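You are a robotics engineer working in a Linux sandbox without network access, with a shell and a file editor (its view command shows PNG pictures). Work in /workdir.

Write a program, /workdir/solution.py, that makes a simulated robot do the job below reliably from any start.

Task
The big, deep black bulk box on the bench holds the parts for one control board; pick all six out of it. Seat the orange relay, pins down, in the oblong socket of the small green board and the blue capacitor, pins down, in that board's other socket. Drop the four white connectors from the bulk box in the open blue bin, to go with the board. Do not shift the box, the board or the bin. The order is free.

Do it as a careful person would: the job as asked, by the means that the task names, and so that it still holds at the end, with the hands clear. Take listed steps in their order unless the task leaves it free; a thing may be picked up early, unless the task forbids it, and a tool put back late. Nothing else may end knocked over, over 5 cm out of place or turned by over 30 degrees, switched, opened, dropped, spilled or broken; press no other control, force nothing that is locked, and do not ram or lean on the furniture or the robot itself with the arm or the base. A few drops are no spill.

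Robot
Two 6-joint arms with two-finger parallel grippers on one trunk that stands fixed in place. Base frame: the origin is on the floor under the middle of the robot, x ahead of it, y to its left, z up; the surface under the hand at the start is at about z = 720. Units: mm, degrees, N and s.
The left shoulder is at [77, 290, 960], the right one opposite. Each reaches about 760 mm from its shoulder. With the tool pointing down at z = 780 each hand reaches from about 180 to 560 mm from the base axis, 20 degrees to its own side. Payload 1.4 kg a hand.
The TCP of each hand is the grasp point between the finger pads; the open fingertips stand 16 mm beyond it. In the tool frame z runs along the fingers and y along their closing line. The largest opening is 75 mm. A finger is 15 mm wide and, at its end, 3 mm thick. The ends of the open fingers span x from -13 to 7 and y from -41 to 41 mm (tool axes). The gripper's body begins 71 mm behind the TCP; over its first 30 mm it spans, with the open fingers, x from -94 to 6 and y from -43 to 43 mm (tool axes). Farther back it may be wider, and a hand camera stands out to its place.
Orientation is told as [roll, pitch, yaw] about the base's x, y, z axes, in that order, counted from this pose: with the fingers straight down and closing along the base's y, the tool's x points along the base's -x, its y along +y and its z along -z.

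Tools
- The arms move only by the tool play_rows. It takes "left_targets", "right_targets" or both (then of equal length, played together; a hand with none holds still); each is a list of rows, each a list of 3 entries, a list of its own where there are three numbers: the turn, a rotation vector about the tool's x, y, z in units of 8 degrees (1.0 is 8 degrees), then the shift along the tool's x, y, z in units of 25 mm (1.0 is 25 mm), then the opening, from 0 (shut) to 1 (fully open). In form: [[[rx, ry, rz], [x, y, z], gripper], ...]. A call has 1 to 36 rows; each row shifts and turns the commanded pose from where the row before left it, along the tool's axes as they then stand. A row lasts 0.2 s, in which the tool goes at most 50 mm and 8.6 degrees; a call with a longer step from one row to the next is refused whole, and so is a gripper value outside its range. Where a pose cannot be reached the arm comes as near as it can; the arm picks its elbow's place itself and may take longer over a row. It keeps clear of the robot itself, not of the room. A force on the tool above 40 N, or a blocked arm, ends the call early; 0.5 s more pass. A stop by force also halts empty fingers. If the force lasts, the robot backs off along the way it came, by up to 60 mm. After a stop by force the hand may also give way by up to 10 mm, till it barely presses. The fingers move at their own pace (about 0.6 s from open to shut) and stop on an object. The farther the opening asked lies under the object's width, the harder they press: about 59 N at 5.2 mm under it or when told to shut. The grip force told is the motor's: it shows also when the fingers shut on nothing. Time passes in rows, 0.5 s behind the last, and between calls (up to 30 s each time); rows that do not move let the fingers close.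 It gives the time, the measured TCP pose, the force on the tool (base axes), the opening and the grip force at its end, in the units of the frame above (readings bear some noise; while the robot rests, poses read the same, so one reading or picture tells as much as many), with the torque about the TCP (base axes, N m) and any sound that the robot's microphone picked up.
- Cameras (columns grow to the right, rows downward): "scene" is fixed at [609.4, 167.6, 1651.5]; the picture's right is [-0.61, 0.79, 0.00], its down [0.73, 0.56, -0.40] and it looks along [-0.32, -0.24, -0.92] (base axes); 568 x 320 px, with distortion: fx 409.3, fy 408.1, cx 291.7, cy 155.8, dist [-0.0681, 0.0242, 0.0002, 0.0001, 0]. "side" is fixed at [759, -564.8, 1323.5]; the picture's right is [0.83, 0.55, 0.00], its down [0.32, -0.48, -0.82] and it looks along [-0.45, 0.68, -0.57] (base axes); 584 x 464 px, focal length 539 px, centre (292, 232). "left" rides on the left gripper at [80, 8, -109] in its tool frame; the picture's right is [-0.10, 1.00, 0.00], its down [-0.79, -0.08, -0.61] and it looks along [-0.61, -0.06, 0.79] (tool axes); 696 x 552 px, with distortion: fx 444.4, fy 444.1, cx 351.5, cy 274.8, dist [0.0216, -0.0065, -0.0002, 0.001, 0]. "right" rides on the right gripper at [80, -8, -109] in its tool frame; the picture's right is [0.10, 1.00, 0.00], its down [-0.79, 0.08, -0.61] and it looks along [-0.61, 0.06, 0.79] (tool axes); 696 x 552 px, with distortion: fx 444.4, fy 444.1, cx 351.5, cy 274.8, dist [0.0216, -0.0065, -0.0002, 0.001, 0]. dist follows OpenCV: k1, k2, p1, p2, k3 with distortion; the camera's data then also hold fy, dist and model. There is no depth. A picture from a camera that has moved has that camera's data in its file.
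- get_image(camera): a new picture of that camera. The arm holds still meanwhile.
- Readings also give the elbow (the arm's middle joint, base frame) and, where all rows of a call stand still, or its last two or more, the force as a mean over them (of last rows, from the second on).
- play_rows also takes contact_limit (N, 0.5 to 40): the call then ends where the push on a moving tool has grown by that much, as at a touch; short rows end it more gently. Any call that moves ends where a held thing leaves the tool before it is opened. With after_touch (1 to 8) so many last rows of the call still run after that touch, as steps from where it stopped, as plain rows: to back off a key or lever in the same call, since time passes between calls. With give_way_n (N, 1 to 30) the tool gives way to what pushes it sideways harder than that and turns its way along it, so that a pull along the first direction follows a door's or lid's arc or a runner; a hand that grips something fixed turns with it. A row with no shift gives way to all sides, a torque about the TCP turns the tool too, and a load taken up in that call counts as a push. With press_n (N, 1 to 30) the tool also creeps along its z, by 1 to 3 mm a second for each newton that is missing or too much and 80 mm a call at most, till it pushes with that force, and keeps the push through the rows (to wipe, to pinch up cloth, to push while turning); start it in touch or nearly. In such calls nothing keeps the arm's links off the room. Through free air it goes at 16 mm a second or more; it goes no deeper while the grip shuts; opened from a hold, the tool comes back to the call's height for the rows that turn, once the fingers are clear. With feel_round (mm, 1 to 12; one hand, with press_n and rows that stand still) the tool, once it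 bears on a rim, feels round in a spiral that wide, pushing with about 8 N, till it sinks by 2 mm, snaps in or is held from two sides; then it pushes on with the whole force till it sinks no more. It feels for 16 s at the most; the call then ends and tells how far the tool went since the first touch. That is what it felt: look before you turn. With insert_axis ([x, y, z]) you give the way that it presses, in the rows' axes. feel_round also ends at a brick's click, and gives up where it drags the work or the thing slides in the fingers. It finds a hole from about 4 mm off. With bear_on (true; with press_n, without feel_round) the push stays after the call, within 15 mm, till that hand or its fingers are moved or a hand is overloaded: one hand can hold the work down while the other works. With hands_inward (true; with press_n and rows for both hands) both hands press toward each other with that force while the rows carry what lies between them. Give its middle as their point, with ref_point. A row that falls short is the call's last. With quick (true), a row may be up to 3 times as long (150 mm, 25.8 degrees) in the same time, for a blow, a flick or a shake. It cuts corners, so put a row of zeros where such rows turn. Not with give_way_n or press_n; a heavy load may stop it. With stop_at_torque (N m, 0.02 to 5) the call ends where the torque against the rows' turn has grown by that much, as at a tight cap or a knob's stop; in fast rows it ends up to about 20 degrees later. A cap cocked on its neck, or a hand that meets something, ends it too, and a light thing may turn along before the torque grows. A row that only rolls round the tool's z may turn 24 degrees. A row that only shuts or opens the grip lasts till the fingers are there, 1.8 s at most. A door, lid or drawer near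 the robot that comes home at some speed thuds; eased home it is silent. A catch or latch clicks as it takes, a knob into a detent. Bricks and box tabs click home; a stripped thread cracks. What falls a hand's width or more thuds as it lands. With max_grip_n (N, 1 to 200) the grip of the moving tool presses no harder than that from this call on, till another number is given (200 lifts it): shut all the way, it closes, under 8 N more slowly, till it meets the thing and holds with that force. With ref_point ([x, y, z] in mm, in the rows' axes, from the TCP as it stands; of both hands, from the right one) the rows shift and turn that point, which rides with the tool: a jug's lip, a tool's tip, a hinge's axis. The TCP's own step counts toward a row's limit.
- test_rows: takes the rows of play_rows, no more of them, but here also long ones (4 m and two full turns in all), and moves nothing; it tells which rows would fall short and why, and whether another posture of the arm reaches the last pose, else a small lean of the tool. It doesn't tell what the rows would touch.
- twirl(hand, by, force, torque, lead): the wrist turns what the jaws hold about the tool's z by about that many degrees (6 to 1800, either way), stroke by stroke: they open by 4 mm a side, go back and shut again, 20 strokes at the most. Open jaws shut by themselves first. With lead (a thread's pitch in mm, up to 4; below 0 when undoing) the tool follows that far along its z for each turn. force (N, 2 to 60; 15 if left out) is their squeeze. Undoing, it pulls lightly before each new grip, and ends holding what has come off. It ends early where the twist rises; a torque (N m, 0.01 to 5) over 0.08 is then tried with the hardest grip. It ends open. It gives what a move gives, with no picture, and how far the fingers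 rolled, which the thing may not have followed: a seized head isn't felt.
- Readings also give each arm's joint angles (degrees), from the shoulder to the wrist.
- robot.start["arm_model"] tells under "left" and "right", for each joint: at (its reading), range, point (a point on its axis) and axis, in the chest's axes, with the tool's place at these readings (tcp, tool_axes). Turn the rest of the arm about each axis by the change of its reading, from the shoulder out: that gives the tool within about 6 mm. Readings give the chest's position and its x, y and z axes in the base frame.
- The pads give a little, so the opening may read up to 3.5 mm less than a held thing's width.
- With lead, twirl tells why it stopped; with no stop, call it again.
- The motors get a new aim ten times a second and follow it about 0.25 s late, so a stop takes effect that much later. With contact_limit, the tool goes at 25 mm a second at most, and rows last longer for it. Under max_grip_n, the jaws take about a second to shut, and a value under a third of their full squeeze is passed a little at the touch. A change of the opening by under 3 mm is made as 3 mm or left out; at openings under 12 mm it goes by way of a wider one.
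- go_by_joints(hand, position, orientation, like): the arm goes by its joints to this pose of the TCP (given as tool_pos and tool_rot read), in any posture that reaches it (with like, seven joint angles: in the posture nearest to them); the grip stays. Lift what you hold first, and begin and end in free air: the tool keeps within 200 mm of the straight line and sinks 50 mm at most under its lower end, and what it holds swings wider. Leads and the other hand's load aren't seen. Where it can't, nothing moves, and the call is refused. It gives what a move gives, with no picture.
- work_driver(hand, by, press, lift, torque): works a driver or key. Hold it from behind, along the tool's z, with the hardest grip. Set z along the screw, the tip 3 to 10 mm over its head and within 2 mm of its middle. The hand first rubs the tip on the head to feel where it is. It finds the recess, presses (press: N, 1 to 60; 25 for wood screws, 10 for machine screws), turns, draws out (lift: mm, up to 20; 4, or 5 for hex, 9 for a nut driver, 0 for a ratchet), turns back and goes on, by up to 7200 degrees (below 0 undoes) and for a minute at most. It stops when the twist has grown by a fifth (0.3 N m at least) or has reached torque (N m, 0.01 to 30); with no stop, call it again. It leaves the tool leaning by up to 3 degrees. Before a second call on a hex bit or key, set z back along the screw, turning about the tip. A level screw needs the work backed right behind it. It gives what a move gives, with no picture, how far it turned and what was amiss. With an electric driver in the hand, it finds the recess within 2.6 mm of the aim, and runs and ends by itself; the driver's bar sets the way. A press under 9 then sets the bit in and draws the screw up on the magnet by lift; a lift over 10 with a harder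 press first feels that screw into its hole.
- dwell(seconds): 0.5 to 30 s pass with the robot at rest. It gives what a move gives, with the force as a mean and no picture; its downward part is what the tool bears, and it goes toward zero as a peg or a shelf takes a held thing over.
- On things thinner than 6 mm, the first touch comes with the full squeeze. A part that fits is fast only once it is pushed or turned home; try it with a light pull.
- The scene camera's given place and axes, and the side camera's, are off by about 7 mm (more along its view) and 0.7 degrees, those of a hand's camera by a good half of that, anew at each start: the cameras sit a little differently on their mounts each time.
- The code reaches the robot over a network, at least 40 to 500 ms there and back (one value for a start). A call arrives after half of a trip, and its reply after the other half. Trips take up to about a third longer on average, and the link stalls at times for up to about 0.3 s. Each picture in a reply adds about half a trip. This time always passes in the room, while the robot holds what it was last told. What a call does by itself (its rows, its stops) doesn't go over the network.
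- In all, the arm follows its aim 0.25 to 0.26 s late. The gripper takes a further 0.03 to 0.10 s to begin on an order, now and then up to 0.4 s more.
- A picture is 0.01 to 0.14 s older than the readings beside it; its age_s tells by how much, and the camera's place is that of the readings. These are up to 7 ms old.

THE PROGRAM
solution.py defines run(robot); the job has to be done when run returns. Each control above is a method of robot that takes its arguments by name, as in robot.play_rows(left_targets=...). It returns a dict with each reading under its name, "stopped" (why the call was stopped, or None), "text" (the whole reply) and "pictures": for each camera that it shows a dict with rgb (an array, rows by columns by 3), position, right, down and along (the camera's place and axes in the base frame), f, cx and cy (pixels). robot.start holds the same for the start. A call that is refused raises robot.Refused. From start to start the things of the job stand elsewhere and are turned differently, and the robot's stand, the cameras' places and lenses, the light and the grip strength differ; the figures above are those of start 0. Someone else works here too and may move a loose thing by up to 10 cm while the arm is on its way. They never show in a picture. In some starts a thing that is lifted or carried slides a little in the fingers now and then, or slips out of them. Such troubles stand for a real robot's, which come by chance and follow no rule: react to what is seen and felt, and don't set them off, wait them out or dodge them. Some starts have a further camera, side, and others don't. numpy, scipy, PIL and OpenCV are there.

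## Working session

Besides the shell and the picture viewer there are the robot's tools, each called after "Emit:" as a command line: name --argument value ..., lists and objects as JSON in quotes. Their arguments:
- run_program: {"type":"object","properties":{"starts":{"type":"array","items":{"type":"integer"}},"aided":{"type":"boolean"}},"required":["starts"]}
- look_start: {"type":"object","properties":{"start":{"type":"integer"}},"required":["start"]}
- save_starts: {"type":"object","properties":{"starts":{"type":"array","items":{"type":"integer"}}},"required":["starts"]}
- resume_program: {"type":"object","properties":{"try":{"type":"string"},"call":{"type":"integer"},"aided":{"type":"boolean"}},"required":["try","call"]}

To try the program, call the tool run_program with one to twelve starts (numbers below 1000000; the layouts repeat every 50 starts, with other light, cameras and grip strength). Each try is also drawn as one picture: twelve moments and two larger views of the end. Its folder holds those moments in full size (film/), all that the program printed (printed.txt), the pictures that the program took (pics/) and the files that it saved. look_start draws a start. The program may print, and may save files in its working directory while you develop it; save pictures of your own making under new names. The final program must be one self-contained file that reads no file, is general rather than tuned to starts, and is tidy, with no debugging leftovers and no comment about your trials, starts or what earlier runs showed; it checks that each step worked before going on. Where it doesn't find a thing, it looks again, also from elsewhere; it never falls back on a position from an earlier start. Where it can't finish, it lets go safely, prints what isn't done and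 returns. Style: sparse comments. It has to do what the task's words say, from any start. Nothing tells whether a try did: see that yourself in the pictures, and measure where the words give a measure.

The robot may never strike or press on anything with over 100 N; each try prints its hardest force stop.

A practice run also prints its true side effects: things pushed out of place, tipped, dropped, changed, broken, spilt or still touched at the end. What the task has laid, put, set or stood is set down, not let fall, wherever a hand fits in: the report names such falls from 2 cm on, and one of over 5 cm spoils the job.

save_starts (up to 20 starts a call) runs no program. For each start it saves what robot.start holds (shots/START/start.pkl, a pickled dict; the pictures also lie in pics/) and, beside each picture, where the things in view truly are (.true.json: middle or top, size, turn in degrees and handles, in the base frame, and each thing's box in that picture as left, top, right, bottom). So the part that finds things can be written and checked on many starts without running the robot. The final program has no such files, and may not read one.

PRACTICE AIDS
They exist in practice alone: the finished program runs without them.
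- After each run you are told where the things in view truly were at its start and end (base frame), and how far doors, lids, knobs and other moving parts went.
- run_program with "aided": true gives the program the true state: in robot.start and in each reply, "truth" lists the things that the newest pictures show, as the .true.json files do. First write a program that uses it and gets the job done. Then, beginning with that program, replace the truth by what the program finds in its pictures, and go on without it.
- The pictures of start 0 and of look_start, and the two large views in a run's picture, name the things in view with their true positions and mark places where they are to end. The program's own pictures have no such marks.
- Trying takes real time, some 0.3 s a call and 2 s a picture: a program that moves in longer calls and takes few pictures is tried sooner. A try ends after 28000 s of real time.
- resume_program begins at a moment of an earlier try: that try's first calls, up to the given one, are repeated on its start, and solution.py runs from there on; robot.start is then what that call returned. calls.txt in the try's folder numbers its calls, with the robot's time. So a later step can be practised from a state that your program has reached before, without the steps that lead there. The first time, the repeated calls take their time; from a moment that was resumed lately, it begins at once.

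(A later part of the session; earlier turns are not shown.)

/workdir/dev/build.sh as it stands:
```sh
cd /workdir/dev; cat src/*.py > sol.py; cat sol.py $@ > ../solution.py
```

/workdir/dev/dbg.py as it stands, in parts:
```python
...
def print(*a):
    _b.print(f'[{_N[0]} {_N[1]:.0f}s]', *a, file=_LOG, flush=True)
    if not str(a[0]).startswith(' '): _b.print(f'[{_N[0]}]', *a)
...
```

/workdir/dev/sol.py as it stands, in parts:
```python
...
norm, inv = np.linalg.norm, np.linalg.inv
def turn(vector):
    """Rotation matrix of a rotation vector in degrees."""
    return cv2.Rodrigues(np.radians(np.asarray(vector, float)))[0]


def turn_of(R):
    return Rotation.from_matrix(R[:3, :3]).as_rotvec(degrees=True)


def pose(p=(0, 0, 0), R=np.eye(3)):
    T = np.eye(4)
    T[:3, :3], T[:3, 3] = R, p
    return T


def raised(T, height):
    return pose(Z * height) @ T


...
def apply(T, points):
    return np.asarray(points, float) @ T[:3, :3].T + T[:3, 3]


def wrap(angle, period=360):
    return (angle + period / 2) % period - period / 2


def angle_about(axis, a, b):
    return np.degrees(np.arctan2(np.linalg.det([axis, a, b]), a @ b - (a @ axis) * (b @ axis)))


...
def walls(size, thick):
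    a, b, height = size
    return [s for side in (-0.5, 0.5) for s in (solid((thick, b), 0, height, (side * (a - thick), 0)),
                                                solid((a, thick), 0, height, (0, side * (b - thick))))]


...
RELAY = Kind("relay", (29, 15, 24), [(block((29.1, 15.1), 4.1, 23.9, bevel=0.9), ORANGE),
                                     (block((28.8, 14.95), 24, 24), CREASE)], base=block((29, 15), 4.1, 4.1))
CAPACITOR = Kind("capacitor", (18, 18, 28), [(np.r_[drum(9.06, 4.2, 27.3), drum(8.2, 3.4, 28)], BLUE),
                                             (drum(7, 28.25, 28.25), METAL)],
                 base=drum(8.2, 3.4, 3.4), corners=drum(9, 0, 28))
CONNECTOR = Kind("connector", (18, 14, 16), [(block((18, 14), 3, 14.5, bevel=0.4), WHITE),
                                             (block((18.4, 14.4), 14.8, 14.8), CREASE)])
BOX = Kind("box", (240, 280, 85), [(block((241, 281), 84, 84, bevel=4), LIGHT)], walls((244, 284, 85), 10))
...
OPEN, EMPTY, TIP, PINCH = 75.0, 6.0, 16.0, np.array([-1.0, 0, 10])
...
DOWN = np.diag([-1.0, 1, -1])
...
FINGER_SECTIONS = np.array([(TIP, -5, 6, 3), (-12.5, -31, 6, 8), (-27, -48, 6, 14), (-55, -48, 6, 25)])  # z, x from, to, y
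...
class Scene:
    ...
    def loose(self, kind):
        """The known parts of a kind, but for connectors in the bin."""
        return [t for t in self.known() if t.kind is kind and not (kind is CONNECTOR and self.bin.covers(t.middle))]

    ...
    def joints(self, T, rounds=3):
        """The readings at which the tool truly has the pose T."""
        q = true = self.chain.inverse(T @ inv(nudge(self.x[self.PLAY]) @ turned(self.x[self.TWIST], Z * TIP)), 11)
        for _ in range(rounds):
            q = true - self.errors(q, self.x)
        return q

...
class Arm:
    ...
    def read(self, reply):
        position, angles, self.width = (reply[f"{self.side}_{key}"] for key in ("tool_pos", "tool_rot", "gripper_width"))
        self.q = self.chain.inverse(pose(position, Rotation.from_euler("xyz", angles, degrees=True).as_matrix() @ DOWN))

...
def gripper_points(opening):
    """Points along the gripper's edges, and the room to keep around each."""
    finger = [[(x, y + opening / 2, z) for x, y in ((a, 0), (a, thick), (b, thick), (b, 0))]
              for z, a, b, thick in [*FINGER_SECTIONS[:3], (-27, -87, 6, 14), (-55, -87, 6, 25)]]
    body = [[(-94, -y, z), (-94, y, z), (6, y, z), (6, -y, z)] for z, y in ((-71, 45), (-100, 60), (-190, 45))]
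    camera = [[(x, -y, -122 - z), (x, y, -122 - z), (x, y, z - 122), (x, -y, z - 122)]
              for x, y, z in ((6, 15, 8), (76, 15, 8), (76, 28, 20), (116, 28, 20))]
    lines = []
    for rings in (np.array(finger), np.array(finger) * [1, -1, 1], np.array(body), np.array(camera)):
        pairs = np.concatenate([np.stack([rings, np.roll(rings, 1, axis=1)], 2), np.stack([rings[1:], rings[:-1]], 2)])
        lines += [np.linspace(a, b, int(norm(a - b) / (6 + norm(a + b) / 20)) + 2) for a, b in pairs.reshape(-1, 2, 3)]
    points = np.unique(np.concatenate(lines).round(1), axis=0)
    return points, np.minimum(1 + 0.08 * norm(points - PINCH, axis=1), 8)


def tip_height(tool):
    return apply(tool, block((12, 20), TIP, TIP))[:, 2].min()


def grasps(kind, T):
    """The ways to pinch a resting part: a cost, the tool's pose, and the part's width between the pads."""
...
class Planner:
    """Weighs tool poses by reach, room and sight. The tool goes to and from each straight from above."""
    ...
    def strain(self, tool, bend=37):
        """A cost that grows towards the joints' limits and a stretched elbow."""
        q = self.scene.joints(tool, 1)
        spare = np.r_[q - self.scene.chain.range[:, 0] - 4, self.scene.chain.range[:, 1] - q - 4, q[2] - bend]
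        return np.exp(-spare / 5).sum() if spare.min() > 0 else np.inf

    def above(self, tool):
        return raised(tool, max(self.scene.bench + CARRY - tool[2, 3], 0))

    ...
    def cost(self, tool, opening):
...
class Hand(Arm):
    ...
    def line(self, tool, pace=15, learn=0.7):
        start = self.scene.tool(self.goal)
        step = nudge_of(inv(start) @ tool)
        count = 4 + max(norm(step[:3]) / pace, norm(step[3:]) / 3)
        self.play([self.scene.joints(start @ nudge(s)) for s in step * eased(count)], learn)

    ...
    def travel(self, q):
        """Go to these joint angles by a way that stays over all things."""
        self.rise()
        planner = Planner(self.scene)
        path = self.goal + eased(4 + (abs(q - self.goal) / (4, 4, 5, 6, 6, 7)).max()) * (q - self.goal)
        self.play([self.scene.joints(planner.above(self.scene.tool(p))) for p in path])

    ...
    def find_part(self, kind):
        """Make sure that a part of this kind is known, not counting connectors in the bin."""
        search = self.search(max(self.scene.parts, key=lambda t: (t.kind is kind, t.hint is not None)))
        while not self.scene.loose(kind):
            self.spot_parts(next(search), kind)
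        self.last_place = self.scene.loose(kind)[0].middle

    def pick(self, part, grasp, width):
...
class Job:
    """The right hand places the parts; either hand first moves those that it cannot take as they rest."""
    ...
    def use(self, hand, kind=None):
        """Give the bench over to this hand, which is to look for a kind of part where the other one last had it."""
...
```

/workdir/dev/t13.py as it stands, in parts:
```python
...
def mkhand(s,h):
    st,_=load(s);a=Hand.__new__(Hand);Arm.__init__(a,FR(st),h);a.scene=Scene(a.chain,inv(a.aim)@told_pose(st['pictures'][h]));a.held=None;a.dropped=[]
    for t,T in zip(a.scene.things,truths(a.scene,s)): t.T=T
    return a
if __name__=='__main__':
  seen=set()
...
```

```bash
cd /workdir/dev; cat > x3.py <<'EOF'


def run(robot):
    np.set_printoptions(precision=1, suppress=True, linewidth=200)
    job = Job(robot); h = job.left; job.use(h); sc = h.scene
    h.find_part(RELAY); part = sc.loose(RELAY)[0]
    tool, width = min(((t, w) for c, t, w in grasps(RELAY, part.T) if c == 0 and w == 15 and t[2, 2] < -0.999), key=lambda o: Planner(sc, part).cost(o[0], 32))
    h.pick(part, inv(part.T) @ tool, width)

    def truth():
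        T = {t['name']: t for t in robot.get_image(camera='left')['truth']}
        b, r = T['black bulk box'], T['orange relay']
        return pose((*b['centre'][:2], 720), turn(Z * b['yaw'])), np.array(r['centre']), r['yaw'], r['tilt']

    def probe(yaw, lean, roll, height, sign):
        box = truth()[0]
        R = turn(Z * yaw) @ turn(X * roll) @ turn(-Y * lean) @ DOWN
        tool = pose(apply(box, (0, 0, height)), R) @ pose(-Z * TIP)
        pts = apply(inv(box) @ tool, np.r_[gripper_points(15)[0], apply(h.hold, RELAY.corners)])
        reach = 112 - (sign * pts[pts[:, 2] < 85, 0]).max()
        h.travel(sc.joints(Planner(sc).above(pose(X * sign * (reach - 15)) @ tool)))
        h.line(pose(X * sign * (reach - 15)) @ tool)
        for extra in range(0, 60, 5):
            h.line(pose(X * sign * (reach + extra)) @ tool, 3, 0.5 if extra == 0 else 0)
            b, r, ry, rt = truth()
            if norm((b - box)[:2, 3]) > 2: break
        T = h.tool
        T = pose(R=turn(Z * wrap(ry - angle_about(Z, X, (T @ h.hold)[:3, 0]), 180))) @ T
        T = inv(b) @ pose(r - apply(T @ h.hold, RELAY.middle)) @ T
        P = np.r_[gripper_points(15)[0], apply(h.hold, RELAY.corners)]; pts = apply(T, P); k = np.argmax(np.where(pts[:, 2] < 85, sign * pts[:, 0], -999))
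        print((yaw, lean, roll, height, sign), 'extra', extra, 'tip', apply(T, Z * TIP), 'rot', turn_of(T[:3, :3] @ R.T), 'model', pts[k], P[k], 'tilt', rt)

    for a, b in zip([(0, 0, 0, 72, 1), (0, 0, 0, 60, 1), (0, 0, 0, 50, 1), (0, 0, 0, 40, 1), (0, 20, 0, 36, 1), (0, 35, 0, 36, 1), (-90, 0, 0, 36, 1)],
                    [(0, 0, 0, 75, -1), (0, 0, 0, 55, -1), (0, 0, 0, 36, -1), (-90, 0, 0, 60, -1), (-90, 0, 0, 48, -1), (-90, 0, 0, 25, -1), (-90, 0, 0, 20, -1)]):
        for p in (b, a):
            try: probe(*p)
            except Setback as e: print(p, e)
EOF
bash build.sh x3.py
```

```text
(no output)
```

Emit:
run_program --starts '[42]' --aided true

```text
start 42: the program ran to its end; ended at 268 s after 168 calls; force stops 0; side effects: board done relay is still touched; bulk box is still touched; picture: runs/033_start42/film.png
truly, at the start (base frame, mm): orange relay middle [360.0, 105.0, 736.0], turned -90.0 degrees; green board relay socket top [264.0, -153.0, 728.0], turned 32.0 degrees; blue capacitor middle [420.0, 105.0, 738.0], turned -90.0 degrees; green board capacitor socket top [315.0, -122.0, 728.0], turned 32.0 degrees; white connector middle [420.0, 200.0, 732.0], turned -70.0 degrees; blue parts bin middle [595.0, 10.0, 745.0], turned -90.0 degrees; white connector middle [425.0, 160.0, 732.0], turned -20.0 degrees; white connector middle [365.0, 200.0, 732.0], turned -90.0 degrees; white connector middle [360.0, 160.0, 732.0], turned -45.0 degrees; black bulk box middle [380.0, 160.0, 762.0], turned 0.0 degrees; green control board middle [300.0, -145.0, 727.0], turned 32.0 degrees; board brush middle [560.0, 180.0, 736.0], turned 0.0 degrees; parts scale tare button middle [554.0, 285.0, 739.0], slid to -0.0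 (shut 0.0, open 2.0); flux remover spray button middle [670.0, 185.0, 862.0], slid to -0.0 (shut 0.0, open 3.0); job card middle [400.0, 500.0, 720.0], turned -90.0 degrees; flux remover can middle [670.0, 185.0, 785.0], turned -90.0 degrees
truly, at the end (base frame, mm): orange relay middle [447.0, 159.0, 762.0], turned 92.0 degrees; green board relay socket top [264.0, -153.0, 728.0], turned 32.0 degrees; blue capacitor middle [397.0, 103.0, 738.0], turned -88.0 degrees; green board capacitor socket top [315.0, -122.0, 728.0], turned 32.0 degrees; white connector middle [395.0, 198.0, 732.0], turned -68.0 degrees; blue parts bin middle [595.0, 10.0, 745.0], turned -90.0 degrees; white connector middle [401.0, 158.0, 732.0], turned -18.0 degrees; white connector middle [339.0, 197.0, 732.0], turned -88.0 degrees; white connector middle [335.0, 156.0, 732.0], turned -43.0 degrees; black bulk box middle [354.0, 157.0, 762.0], turned 2.0 degrees; board brush middle [560.0, 180.0, 736.0], turned 0.0 degrees; parts scale tare button middle [554.0, 285.0, 739.0], slid to -0.0 (shut 0.0, open 2.0); flux remover can middle [670.0, 185.0, 785.0], turned -90.0 degrees; flux remover spray button middle [670.0, 185.0, 862.0], slid to -0.0 (shut 0.0, open 3.0); parts scale middle [640.0, 340.0, 729.0], turned -90.0 degrees; blue wiping cloth middle [482.0, -542.0, 801.0], its own corners [[359.0, -416.0, 801.0], [355.0, -655.0, 802.0], [596.0, -662.0, 801.0], [601.0, -423.0, 801.0]], 100% lying open
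truly, parts that move: parts scale tare button slides from 0 (shut) to 2 (open) mm: -0 at the start, -0 to -0 on the way, -0 at the end; flux remover spray button slides from 0 (shut) to 3 (open) mm: -0 at the start, -0 to -0 on the way, -0 at the end; top cabinet drawer slides from 0 (shut) to 420 (open) mm: 0 at the start, 0 to 0 on the way, 0 at the end; label printer switch turns from 0 (shut) to 60 (open) degrees: 0 at the start, 0 to 0 on the way, 0 at the end
(0, 0, 0, 75, -1) extra 25 tip [-101.5   -5.1   75.6] rot [-0.9 -2.2  2.1] model [-116.2    1.8   64.3] [14.9  7.6 26.6] tilt 2
(0, 0, 0, 72, 1) extra 0 tip [101.4  -0.   75.6] rot [0.2 1.1 2.1] model [115.5  -7.   64.7] [-14.1  -7.5  26.6] tilt 1
(0, 0, 0, 55, -1) extra 25 tip [-100.5   -4.1   54.6] rot [-0.6 -2.1  3.1] model [-116.3    2.9   67.3] [15.   7.6  2.6] tilt 2
(0, 0, 0, 60, 1) extra 0 tip [89.4 -0.6 63.6] rot [0.2 1.7 1.1] model [110.8 -13.8  80. ] [-20.6 -13.5  -1.1] tilt 2
(0, 0, 0, 36, -1) extra 25 tip [-98.5  -0.3  35.6] rot [-0.6 -2.2  2.1] model [-114.3    6.8   48.3] [15.   7.6  2.6] tilt 2
(0, 0, 0, 50, 1) extra 0 tip [79.4 -0.4 52.6] rot [0.  1.3 1.1] model [111.4 -15.4  80.4] [-31.  -15.5 -12.5] tilt 1
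(-90, 0, 0, 60, -1) extra 25 tip [-102.     0.3   62.6] rot [-0.5 -2.   2.1] model [-117.2    5.9   83.4] [  6.  -14.2  -5.4] tilt 2
(0, 0, 0, 40, 1) extra 0 tip [37.4 -2.7 40.6] rot [-0.4  0.1  1.1] model [124.9 -22.3  83.6] [-87.  -21.5 -27. ] tilt 1
(-90, 0, 0, 48, -1) extra 20 tip [-97.    2.9  49.6] rot [-0.2 -1.9  0.1] model [-116.6    9.    84.8] [  6.  -18.5 -19.8] tilt 2
(0, 20, 0, 36, 1) extra 5 tip [90.8 -3.6 37.8] rot [0.2 1.3 1.2] model [115.3 -20.8  81.1] [-36.7 -17.5 -17.3] tilt 19
(-90, 0, 0, 25, -1) extra 20 tip [-86.    1.5  24.6] rot [-1.  -1.6  0.1] model [-114.4  -84.5   82.3] [-87. -27. -41.] tilt 2
(0, 35, 0, 36, 1) extra 5 tip [96.1 -2.7 31.1] rot [0.1 2.2 1.2] model [113.8  -9.8  29.8] [-14.1  -7.5  26.6] tilt 33
(-90, 0, 0, 20, -1) extra 0 tip [-77.    1.9  17.6] rot [-0.6 -0.7  2.1] model [-106.7    7.4   78.9] [  6.  -28.8 -45.7] tilt 1
(-90, 0, 0, 36, 1) extra 10 tip [92.9 -1.7 40.6] rot [0.4 1.  0.1] model [115.3 -89.   82.6] [-87.   21.5 -27. ] tilt 1
```

```bash
cd /workdir/dev; bash build.sh; cat > gs.py <<'EOF'
# study: grasp sets for parts near walls
from t13 import *
import sol, collections
from multiprocessing import Pool
S={}
for s in range(50):
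    S.setdefault(tuple(mkhand(s,'right').scene.box.T[:2,3].round()),[]).append(s)
if __name__=='__main__': print({k:len(v) for k,v in S.items()})
def sample(i):
    rng=np.random.default_rng(i);s=i%50;R,L=mkhand(s,'right'),mkhand(s,'left')
    j=int(rng.choice([0,1,2,3,4,5],p=[.25,.25,.125,.125,.125,.125]));p,q=R.scene.parts[j],L.scene.parts[j];kind=p.kind;box=R.scene.box.T[:3,3]
    while True:
        d=turn(Z*rng.uniform(0,360))@X*rng.uniform(40,100);T=pose(p.T[:3,3]+d,turn(Z*rng.uniform(0,360)))
        e=abs(apply(T,kind.corners)-box)[:,:2].max(0)
        if (e<(111,131)).all() and all(norm((t.middle-T[:3,3])[:2])>30 for t in R.scene.parts if t is not p and t.T is not None): break
    p.T=q.T=T
    return R,L,p,q,box,(e>(80,100)).any()
def mygrasps(kind,T,rolls,gaps,offs):
    if kind is not CAPACITOR: sides=[(T[:3,i],kind.size[i],kind.size[1-i]) for i in (0,1)]
    else: sides=[(turn(Z*yaw)@X,kind.size[0],0) for yaw in range(0,180,15)]
    skews={CONNECTOR:(0,-18,18,-36,36),RELAY:(0,-15,15),CAPACITOR:(0,)}[kind]
    corners=apply(T,kind.corners);depth=max(corners[:,2].max()-12.5,corners[:,2].min()+4)
    for (across,size,other),flip,skew in itertools.product(sides,(0,180),skews):
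        heading=turn(Z*(angle_about(Z,Y,across)+flip+skew));width=round(np.ptp(corners@heading@Y)) if skew else size
        cocking=1/3 if kind is CONNECTOR else width/18
        for lean,roll,off in itertools.product((0,8,16,24,34,42,-10,-22),rolls,offs):
            if off and (skew or not other): continue
            tool=pose(apply(T,kind.middle)+heading@X*off*(other/2-5),heading@turn(X*roll)@turn(-Y*lean)@DOWN)@pose(-PINCH)
            for g in gaps:
                yield (abs(roll)+1.5*abs(skew))*cocking+(17-g)/3+2*abs(off),raised(tool,depth-tip_height(tool)),width+g,(skew,roll,lean,g,off)
R5=(0,-12,12,-24,24);R9=(0,-6,6,-12,12,-18,18,-24,24)
OLD=sol.gripper_points
src=open('src/7_plan.py').read().split('def tip_height')[0].replace('[*FINGER_SECTIONS[:3], (-27, -87, 6, 14)','[*FINGER_SECTIONS[:2], (-21, -41, 6, 12), (-27, -87, 6, 15)')
ns=dict(vars(sol));exec(src,ns);NEW=ns['gripper_points']
V={'old':(R5,(17,),(0,),37,10,OLD),'model':(R5,(17,),(0,),37,8,NEW),'+rolls':(R9,(17,),(0,),37,8,NEW),'+gap':(R9,(17,11),(0,),37,8,NEW),'+off':(R9,(17,11),(0,-1),37,8,NEW),'+bend':(R9,(17,11),(0,-1),28,8,NEW)}
def go(i):
    R,L,p,q,box,near=sample(i);out={}
    if not near: return None
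    for name,(rolls,gaps,offs,bend,thick,gp) in V.items():
        BOX.solids=walls((244,284,85),thick);sol.gripper_points=gp;Planner.strain.__defaults__=(bend,)
        best=(np.inf,)
        for nm,h,t in (('L',L,q),('R',R,p)):
            pl=Planner(h.scene,t)
            for c,tool,op,info in sorted(mygrasps(t.kind,t.T,rolls,gaps,offs),key=lambda o:o[0]):
                if c>=best[0]: break
                c+=pl.cost(tool,op)
                if c<best[0]: best=(round(c,1),nm,*info)
        out[name]=best
    return i,p.kind.name[:3],box[:2].round().astype(int).tolist(),(p.T[:2,3]-box[:2]).round().astype(int).tolist(),round(angle_about(Z,X,p.T[:3,0])),out
if __name__=='__main__':
    C={n:[] for n in V}
    for r in Pool(2).imap(go,range(int(sys.argv[1]))):
        if r is None: continue
        for n in V: C[n].append(r[-1][n][0])
        if r[-1]['old'][0]>14: print(*r[:-1],*[' '.join(map(str,r[-1][n])) for n in('old','+rolls','+gap','+off','+bend')],sep=' | ',flush=True)
    for n in V: print(n,len(C[n]),[int((np.array(C[n])>k).sum()) for k in (6,10,14,20,99)])
EOF
export OMP_NUM_THREADS=1; time python gs.py 600 2>&1 | sed 's/np.float64//g'
```

```text
{((380.0), (110.0)): 14, ((430.0), (110.0)): 8, ((330.0), (60.0)): 2, ((330.0), (160.0)): 6, ((330.0), (110.0)): 5, ((380.0), (160.0)): 5, ((380.0), (60.0)): 6, ((430.0), (60.0)): 1, ((430.0), (160.0)): 3}
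8 | cap | [380, 160] | [99, -60] | -76 | inf | inf | inf | inf | inf
19 | cap | [380, 60] | [90, -80] | 22 | 14.1 R 0 12 -22 17 0 | 7.2 R 0 -6 -10 17 0 | 3.4 R 0 0 -10 11 0 | 3.4 R 0 0 -10 11 0 | 3.4 R 0 0 -10 11 0
27 | con | [380, 110] | [93, -32] | 128 | inf | inf | 9.6 R 0 -18 -10 11 0 | 9.6 R 0 -18 -10 11 0 | 9.5 R 0 -18 -10 11 0
36 | rel | [380, 60] | [-49, -119] | -167 | 41.1 R -15 0 -10 17 0 | 40.7 R -15 0 -10 17 0 | 40.7 R -15 0 -10 17 0 | 40.7 R -15 0 -10 17 0 | 40.7 R -15 0 -10 17 0
47 | con | [380, 110] | [89, -55] | 65 | inf | inf | 11.9 L 0 18 42 11 0 | 11.9 L 0 18 42 11 0 | 11.9 L 0 18 42 11 0
53 | rel | [430, 110] | [-32, -114] | -24 | 42.5 L 15 0 -22 17 0 | 42.2 L 15 0 -22 17 0 | 12.8 L 0 -6 -10 11 0 | 12.8 L 0 -6 -10 11 0 | 12.8 L 0 -6 -10 11 0
55 | con | [330, 160] | [-100, 44] | -106 | inf | 14.5 L 18 -12 -22 17 0 | 14.5 L 18 -12 -22 17 0 | 14.5 L 18 -12 -22 17 0 | 14.5 L 18 -12 -22 17 0
56 | con | [430, 110] | [90, -77] | -38 | inf | inf | 22.0 R 18 -24 34 11 0 | 22.0 R 18 -24 34 11 0 | 22.0 R 18 -24 34 11 0
62 | con | [380, 110] | [103, -24] | 85 | inf | inf | inf | inf | inf
63 | con | [380, 60] | [92, 37] | -178 | inf | inf | 11.6 L 0 24 8 11 0 | 11.6 L 0 24 8 11 0 | 11.6 L 0 24 8 11 0
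68 | cap | [430, 160] | [87, -121] | -135 | inf | inf | 29.4 L 0 -24 -10 11 0 | 29.4 L 0 -24 -10 11 0 | 29.4 L 0 -24 -10 11 0
74 | con | [380, 110] | [-100, -10] | -119 | inf | 19.0 L 36 0 -10 17 0 | 19.0 L 36 0 -10 17 0 | 19.0 L 36 0 -10 17 0 | 19.0 L 36 0 -10 17 0
75 | rel | [330, 160] | [58, -90] | -26 | 30.8 L -15 0 42 17 0 | 30.9 L -15 0 42 17 0 | 30.4 R -15 0 0 11 0 | 30.4 R -15 0 0 11 0 | 30.4 R -15 0 0 11 0
78 | cap | [330, 60] | [101, -91] | -59 | inf | inf | inf | inf | inf
86 | con | [380, 60] | [75, 109] | 134 | 22.9 L 36 12 -10 17 0 | 6.1 L 0 -12 -22 17 0 | 6.1 L 0 -12 -22 17 0 | 5.8 L 0 0 -22 11 -1 | 5.8 L 0 0 -22 11 -1
92 | con | [380, 160] | [94, 68] | 120 | inf | inf | inf | inf | inf
99 | con | [430, 110] | [90, 17] | 111 | 21.1 L 18 -24 42 17 0 | 12.1 L 0 -24 42 17 0 | 12.1 L 0 -24 42 17 0 | 12.1 L 0 -24 42 17 0 | 12.1 L 0 -24 42 17 0
102 | rel | [380, 110] | [-97, -101] | 107 | inf | 73.4 L -15 -18 0 17 0 | 43.1 L 0 -24 -22 11 0 | 43.1 L 0 -24 -22 11 0 | 43.1 L 0 -24 -22 11 0
105 | con | [330, 160] | [91, -2] | -178 | 14.3 R -18 -12 -10 17 0 | 14.3 R -18 -12 -10 17 0 | 11.4 L 0 24 8 11 0 | 11.4 L 0 24 8 11 0 | 11.4 L 0 24 8 11 0
107 | con | [330, 110] | [95, -3] | -66 | 20.8 R -36 0 -10 17 0 | 20.5 R -36 0 -10 17 0 | 20.5 R -36 0 -10 17 0 | 20.5 R -36 0 -10 17 0 | 20.5 R -36 0 -10 17 0
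112 | rel | [380, 110] | [65, -28] | -12 | 20.1 L 0 12 8 17 0 | 10.5 L 0 6 8 17 0 | 10.5 L 0 6 8 17 0 | 10.5 L 0 6 8 17 0 | 10.5 L 0 6 8 17 0
115 | con | [380, 110] | [92, 0] | -135 | 19.1 R 18 -24 0 17 0 | 7.8 L 0 18 -10 17 0 | 7.5 L 0 12 -10 11 0 | 7.5 L 0 12 -10 11 0 | 7.5 L 0 12 -10 11 0
116 | rel | [430, 110] | [-96, -59] | 108 | 40.5 L -15 0 -10 17 0 | 40.4 L -15 0 -10 17 0 | 3.0 L 0 0 -10 11 0 | 3.0 L 0 0 -10 11 0 | 3.0 L 0 0 -10 11 0
123 | con | [380, 110] | [95, 18] | 66 | inf | 7.9 R 0 -18 -10 17 0 | 7.9 R 0 -18 -10 17 0 | 7.9 R 0 -18 -10 17 0 | 7.8 R 0 -18 -10 17 0
136 | rel | [380, 60] | [16, -115] | -20 | 40.7 R 15 0 -10 17 0 | 40.5 R 15 0 -10 17 0 | 3.5 R 0 0 -10 11 0 | 3.5 R 0 0 -10 11 0 | 3.5 R 0 0 -10 11 0
142 | rel | [380, 160] | [-80, -115] | 99 | 59.8 L -15 24 -22 17 0 | 52.4 L -15 18 -22 17 0 | 47.8 L -15 12 -22 11 0 | 47.8 L -15 12 -22 11 0 | 47.8 L -15 12 -22 11 0
145 | con | [430, 110] | [99, -15] | 98 | inf | inf | inf | inf | inf
151 | cap | [380, 110] | [94, -92] | 170 | inf | inf | 3.7 R 0 0 -22 11 0 | 3.7 R 0 0 -22 11 0 | 3.7 R 0 0 -22 11 0
156 | rel | [430, 110] | [-25, -108] | 31 | 21.6 L 0 -24 0 17 0 | 16.2 L 0 -18 0 17 0 | 12.8 L 0 -12 -10 11 0 | 12.8 L 0 -12 -10 11 0 | 12.8 L 0 -12 -10 11 0
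158 | con | [380, 160] | [-24, -99] | 125 | 16.5 L -18 -12 42 17 0 | 11.6 R -18 -6 0 17 0 | 11.6 R -18 -6 0 17 0 | 11.6 R -18 -6 0 17 0 | 11.6 R -18 -6 0 17 0
162 | rel | [380, 110] | [-83, -53] | 139 | 20.5 L 0 12 -10 17 0 | 15.8 L 0 -18 0 17 0 | 3.7 L 0 0 -22 11 0 | 3.7 L 0 0 -22 11 0 | 3.7 L 0 0 -22 11 0
167 | rel | [430, 60] | [-2, -115] | 134 | inf | inf | 62.7 L -15 -24 42 11 0 | 62.7 L -15 -24 42 11 0 | 62.7 L -15 -24 42 11 0
170 | con | [330, 160] | [73, 16] | -13 | 14.1 L -18 12 0 17 0 | 14.1 L -18 12 0 17 0 | 7.6 L 0 -12 16 11 0 | 7.1 L 0 12 8 17 -1 | 7.1 L 0 12 8 17 -1
171 | rel | [430, 110] | [55, -115] | -142 | inf | inf | inf | inf | inf
182 | rel | [380, 160] | [-6, -111] | -154 | 42.5 L 0 -24 42 17 0 | 32.5 L 0 -18 42 17 0 | 18.4 L 0 -18 0 11 0 | 18.4 L 0 -18 0 11 0 | 18.4 L 0 -18 0 11 0
184 | rel | [380, 110] | [-100, -102] | -102 | inf | 84.4 L 15 -24 -10 17 0 | 75.3 L 15 -18 -10 11 0 | 75.3 L 15 -18 -10 11 0 | 75.3 L 15 -18 -10 11 0
190 | con | [380, 160] | [93, 84] | 174 | inf | inf | inf | inf | inf
206 | con | [430, 110] | [-91, 104] | 116 | inf | 23.6 L 36 12 -22 17 0 | 7.7 L 0 -12 -22 11 0 | 7.7 L 0 -12 -22 11 0 | 7.7 L 0 -12 -22 11 0
213 | con | [380, 60] | [93, 29] | 18 | 24.6 R -36 -12 -10 17 0 | 22.2 R -36 -6 -10 17 0 | 16.9 L 18 12 -10 11 0 | 16.9 L 18 12 -10 11 0 | 16.9 L 18 12 -10 11 0
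217 | con | [430, 60] | [-66, 119] | -118 | inf | 21.0 L 36 -6 -10 17 0 | 18.6 L 18 -18 -10 11 0 | 18.6 L 18 -18 -10 11 0 | 18.6 L 18 -18 -10 11 0
218 | con | [430, 160] | [-92, -51] | -131 | 18.5 L 36 0 0 17 0 | 9.8 L 0 -24 0 17 0 | 5.3 L 0 6 -22 11 0 | 5.3 L 0 6 -22 11 0 | 5.3 L 0 6 -22 11 0
224 | con | [380, 110] | [38, 117] | 39 | 18.5 L -36 0 -10 17 0 | 18.4 L -36 0 -10 17 0 | 18.4 L -36 0 -10 17 0 | 18.4 L -36 0 -10 17 0 | 18.4 L -36 0 -10 17 0
230 | rel | [330, 110] | [29, -90] | -36 | 19.9 R 0 -12 8 17 0 | 10.3 R 0 -6 8 17 0 | 2.6 R 0 0 0 11 0 | 2.6 R 0 0 0 11 0 | 2.6 R 0 0 0 11 0
238 | cap | [430, 110] | [85, -121] | -126 | inf | inf | 28.0 R 0 -24 -10 11 0 | 28.0 R 0 -24 -10 11 0 | 27.9 R 0 -24 -10 11 0
239 | rel | [380, 160] | [23, -90] | 126 | 20.4 L 0 -12 8 17 0 | 16.4 R 0 -18 -10 17 0 | 3.3 R 0 0 8 11 0 | 3.3 R 0 0 8 11 0 | 3.3 R 0 0 8 11 0
240 | con | [380, 160] | [99, 5] | 151 | inf | inf | 20.8 R 18 -18 -22 11 0 | 20.8 R 18 -18 -22 11 0 | 20.7 R 18 -18 -22 11 0
249 | con | [430, 110] | [76, -10] | 14 | inf | 25.7 L 36 12 42 17 0 | 21.4 L 18 24 24 11 0 | 21.4 L 18 24 24 11 0 | 21.4 L 18 24 24 11 0
258 | cap | [380, 160] | [101, -114] | 41 | inf | inf | inf | inf | inf
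268 | con | [430, 160] | [-98, -8] | 30 | 19.1 L -36 0 -10 17 0 | 9.9 L -18 0 -10 17 0 | 9.9 L -18 0 -10 17 0 | 9.9 L -18 0 -10 17 0 | 9.9 L -18 0 -10 17 0
293 | con | [330, 110] | [77, -48] | 85 | inf | 26.5 L 36 18 0 17 0 | 5.3 R 0 -6 16 11 0 | 5.3 R 0 -6 16 11 0 | 5.3 R 0 -6 16 11 0
295 | rel | [430, 110] | [-8, -107] | -147 | 21.4 L 0 -24 0 17 0 | 11.0 L 0 -12 -10 17 0 | 11.0 L 0 -12 -10 17 0 | 11.0 L 0 -12 -10 17 0 | 11.0 L 0 -12 -10 17 0
299 | con | [430, 110] | [90, 89] | 4 | inf | 9.8 L 0 24 8 17 0 | 9.6 L 0 18 16 11 0 | 9.6 L 0 18 16 11 0 | 9.6 L 0 18 16 11 0
304 | con | [330, 60] | [91, 3] | -134 | 14.5 R 18 -12 -10 17 0 | 5.4 L 0 12 -10 17 0 | 5.4 L 0 12 -10 17 0 | 5.4 L 0 12 -10 17 0 | 5.4 L 0 12 -10 17 0
305 | con | [330, 160] | [93, 3] | 53 | 15.5 R 18 -12 -10 17 0 | 9.9 R 0 -24 0 17 0 | 9.9 R 0 -24 0 17 0 | 9.9 R 0 -24 0 17 0 | 9.8 R 0 -24 0 17 0
306 | rel | [430, 110] | [69, -72] | -7 | 32.1 R -15 0 -10 17 0 | 32.1 R -15 0 -10 17 0 | 32.1 R -15 0 -10 17 0 | 32.1 R -15 0 -10 17 0 | 31.9 R -15 0 -10 17 0
311 | rel | [330, 160] | [-92, -85] | -108 | 83.8 L 15 -24 -10 17 0 | 72.9 L 15 -18 -10 17 0 | 18.8 L 0 18 -10 11 0 | 17.3 L 0 -12 42 11 -1 | 17.3 L 0 -12 42 11 -1
316 | con | [430, 110] | [72, 33] | -174 | 19.7 L -18 24 24 17 0 | 16.8 L -18 18 16 17 0 | 5.4 L 0 6 16 11 0 | 5.4 L 0 6 16 11 0 | 5.4 L 0 6 16 11 0
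318 | con | [430, 160] | [-12, -97] | 37 | 14.1 R -18 -12 0 17 0 | 11.8 R -18 -6 0 17 0 | 4.7 L 0 -6 0 11 0 | 4.7 L 0 -6 0 11 0 | 4.7 L 0 -6 0 11 0
323 | cap | [380, 110] | [100, 2] | -142 | inf | inf | inf | inf | inf
324 | rel | [380, 110] | [-79, -99] | 112 | 20.8 L 0 -12 -22 17 0 | 20.6 L 0 -12 -22 17 0 | 13.3 L 0 -6 -22 11 0 | 13.3 L 0 -6 -22 11 0 | 13.3 L 0 -6 -22 11 0
332 | rel | [380, 160] | [-15, -112] | -123 | 21.8 L 0 -24 0 17 0 | 6.2 L 0 -6 -10 17 0 | 6.2 L 0 -6 -10 17 0 | 6.2 L 0 -6 -10 17 0 | 6.2 L 0 -6 -10 17 0
333 | con | [330, 110] | [-98, -44] | 26 | inf | 23.4 L -36 -12 -10 17 0 | 23.4 L -36 -12 -10 17 0 | 23.4 L -36 -12 -10 17 0 | 23.4 L -36 -12 -10 17 0
335 | cap | [380, 110] | [95, -75] | 117 | inf | inf | 15.6 R 0 -12 -10 11 0 | 15.6 R 0 -12 -10 11 0 | 15.6 R 0 -12 -10 11 0
337 | rel | [380, 60] | [-77, -109] | -43 | inf | 52.5 L 15 6 -22 17 0 | 52.5 L 15 6 -22 17 0 | 52.5 L 15 6 -22 17 0 | 52.5 L 15 6 -22 17 0
339 | cap | [380, 160] | [94, -91] | 89 | inf | inf | 9.6 R 0 -6 -22 11 0 | 9.6 R 0 -6 -22 11 0 | 9.5 R 0 -6 -22 11 0
341 | con | [330, 160] | [92, 65] | -102 | inf | inf | 9.3 L 0 18 -10 11 0 | 9.3 L 0 18 -10 11 0 | 9.3 L 0 18 -10 11 0
361 | cap | [330, 160] | [-30, -121] | 157 | inf | 1.2 R 0 0 -10 17 0 | 1.2 R 0 0 -10 17 0 | 1.2 R 0 0 -10 17 0 | 1.2 R 0 0 -10 17 0
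371 | cap | [430, 110] | [88, -99] | 33 | 25.9 R 0 -24 0 17 0 | 2.0 R 0 0 -22 17 0 | 2.0 R 0 0 -22 17 0 | 2.0 R 0 0 -22 17 0 | 2.0 R 0 0 -22 17 0
372 | con | [380, 110] | [83, -50] | -178 | inf | inf | 9.4 L 0 18 16 11 0 | 9.4 L 0 18 16 11 0 | 9.4 L 0 18 16 11 0
399 | con | [430, 110] | [89, -14] | 178 | inf | 11.2 L 0 -24 8 17 0 | 9.2 L 0 18 0 11 0 | 9.2 L 0 18 0 11 0 | 9.2 L 0 18 0 11 0
401 | con | [380, 110] | [82, -62] | 90 | inf | 7.8 R 0 -18 16 17 0 | 7.0 R 0 -12 8 11 0 | 7.0 R 0 -12 8 11 0 | 7.0 R 0 -12 8 11 0
406 | rel | [430, 110] | [43, -102] | 146 | 40.5 R 0 -24 8 17 0 | 30.5 L 0 -18 8 17 0 | 3.4 R 0 0 -22 11 0 | 3.4 R 0 0 -22 11 0 | 3.4 R 0 0 -22 11 0
431 | rel | [330, 160] | [19, -117] | -158 | 62.7 R -15 -12 -10 17 0 | 51.7 R -15 -6 -10 17 0 | 51.7 R -15 -6 -10 17 0 | 51.7 R -15 -6 -10 17 0 | 51.6 R -15 -6 -10 17 0
437 | rel | [380, 60] | [-5, -118] | -27 | inf | inf | 43.2 R 15 0 -10 11 0 | 43.2 R 15 0 -10 11 0 | 43.2 R 15 0 -10 11 0
441 | rel | [330, 160] | [-90, -77] | -30 | 58.3 L 15 -24 -10 17 0 | 58.1 L 15 -24 -10 17 0 | 52.8 L 15 -18 -10 11 0 | 52.8 L 15 -18 -10 11 0 | 52.8 L 15 -18 -10 11 0
443 | rel | [330, 110] | [-96, -26] | -67 | 62.4 R -15 12 -10 17 0 | 51.9 L -15 6 -22 17 0 | 43.7 L -15 0 -22 11 0 | 43.7 L -15 0 -22 11 0 | 43.7 L -15 0 -22 11 0
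446 | con | [330, 110] | [93, -71] | -145 | 19.8 R 36 0 -10 17 0 | 19.5 R 36 0 -10 17 0 | 19.5 R 36 0 -10 17 0 | 19.5 R 36 0 -10 17 0 | 19.5 R 36 0 -10 17 0
447 | con | [380, 110] | [98, -1] | -31 | inf | inf | inf | inf | inf
448 | rel | [430, 160] | [-75, -98] | 159 | 20.3 L 0 12 -10 17 0 | 11.2 L 0 6 -22 17 0 | 11.2 L 0 6 -22 17 0 | 11.2 L 0 6 -22 17 0 | 11.2 L 0 6 -22 17 0
453 | rel | [430, 110] | [-84, -33] | -51 | 20.3 L 0 12 -10 17 0 | 10.5 L 0 6 -10 17 0 | 10.5 L 0 6 -10 17 0 | 10.5 L 0 6 -10 17 0 | 10.5 L 0 6 -10 17 0
460 | rel | [380, 110] | [-85, -115] | 46 | inf | inf | inf | inf | inf
467 | con | [430, 60] | [95, 34] | 155 | inf | 8.1 R 0 -18 -10 17 0 | 8.1 R 0 -18 -10 17 0 | 8.1 R 0 -18 -10 17 0 | 8.0 R 0 -18 -10 17 0
469 | con | [380, 60] | [93, 31] | 81 | 19.3 R -18 -24 0 17 0 | 14.3 R -18 -12 -10 17 0 | 11.6 L 0 24 8 11 0 | 11.6 L 0 24 8 11 0 | 11.6 L 0 24 8 11 0
476 | rel | [430, 160] | [-47, -99] | -57 | 20.2 L 0 -12 -10 17 0 | 20.0 L 0 -12 -10 17 0 | 12.8 L 0 -6 -10 11 0 | 12.8 L 0 -6 -10 11 0 | 12.8 L 0 -6 -10 11 0
487 | con | [380, 60] | [63, 105] | -152 | 14.1 L 18 -12 -10 17 0 | 12.5 L 18 -6 -10 17 0 | 12.5 L 18 -6 -10 17 0 | 12.5 L 18 -6 -10 17 0 | 12.5 L 18 -6 -10 17 0
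488 | rel | [430, 110] | [73, -45] | 177 | inf | inf | inf | inf | inf
489 | con | [380, 160] | [80, -71] | 134 | inf | inf | 18.4 L 18 12 42 11 0 | 18.4 L 18 12 42 11 0 | 18.4 L 18 12 42 11 0
492 | con | [380, 160] | [101, -27] | -94 | inf | inf | inf | inf | inf
526 | cap | [430, 160] | [84, -42] | -36 | 14.7 L 0 -12 34 17 0 | 3.2 L 0 0 42 17 0 | 3.2 L 0 0 42 17 0 | 3.2 L 0 0 42 17 0 | 3.2 L 0 0 42 17 0
541 | con | [330, 160] | [94, -19] | 178 | inf | 14.1 R -18 -12 -10 17 0 | 14.1 R -18 -12 -10 17 0 | 14.1 R -18 -12 -10 17 0 | 14.1 R -18 -12 -10 17 0
550 | cap | [380, 110] | [96, -49] | -69 | inf | inf | 23.9 L 0 18 42 11 0 | 23.9 L 0 18 42 11 0 | 23.9 L 0 18 42 11 0
556 | con | [430, 110] | [76, 34] | 15 | 16.4 L 18 -12 42 17 0 | 13.9 L -18 12 0 17 0 | 13.9 L -18 12 0 17 0 | 13.9 L -18 12 0 17 0 | 13.9 L -18 12 0 17 0
562 | con | [380, 110] | [85, 41] | 23 | 18.9 L -18 24 8 17 0 | 9.5 L 0 -18 42 17 0 | 9.5 L 0 -18 42 17 0 | 9.5 L 0 -18 42 17 0 | 9.5 L 0 -18 42 17 0
563 | rel | [380, 60] | [55, -106] | -108 | 21.2 R 0 -24 8 17 0 | 10.9 R 0 -12 0 17 0 | 10.9 R 0 -12 0 17 0 | 10.9 R 0 -12 0 17 0 | 10.9 R 0 -12 0 17 0
572 | con | [380, 110] | [101, -8] | -94 | inf | inf | inf | inf | inf
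577 | con | [380, 110] | [80, -84] | 21 | 19.3 R 36 0 -10 17 0 | 19.3 R 36 0 -10 17 0 | 19.3 R 36 0 -10 17 0 | 19.3 R 36 0 -10 17 0 | 19.3 R 36 0 -10 17 0
584 | con | [380, 110] | [-96, -26] | 133 | 18.7 L -36 0 -10 17 0 | 18.9 L -36 0 -10 17 0 | 18.9 L -36 0 -10 17 0 | 18.9 L -36 0 -10 17 0 | 18.9 L -36 0 -10 17 0
585 | cap | [380, 110] | [97, -75] | 165 | inf | inf | inf | inf | inf
old 389 [163, 134, 98, 77, 48]
model 389 [147, 119, 79, 63, 34]
+rolls 389 [143, 101, 73, 56, 32]
+gap 389 [123, 72, 50, 35, 15]
+off 389 [122, 72, 50, 35, 15]
+bend 389 [122, 72, 50, 35, 15]
real	8m55.376s
user	17m35.833s
sys	0m2.086s
```

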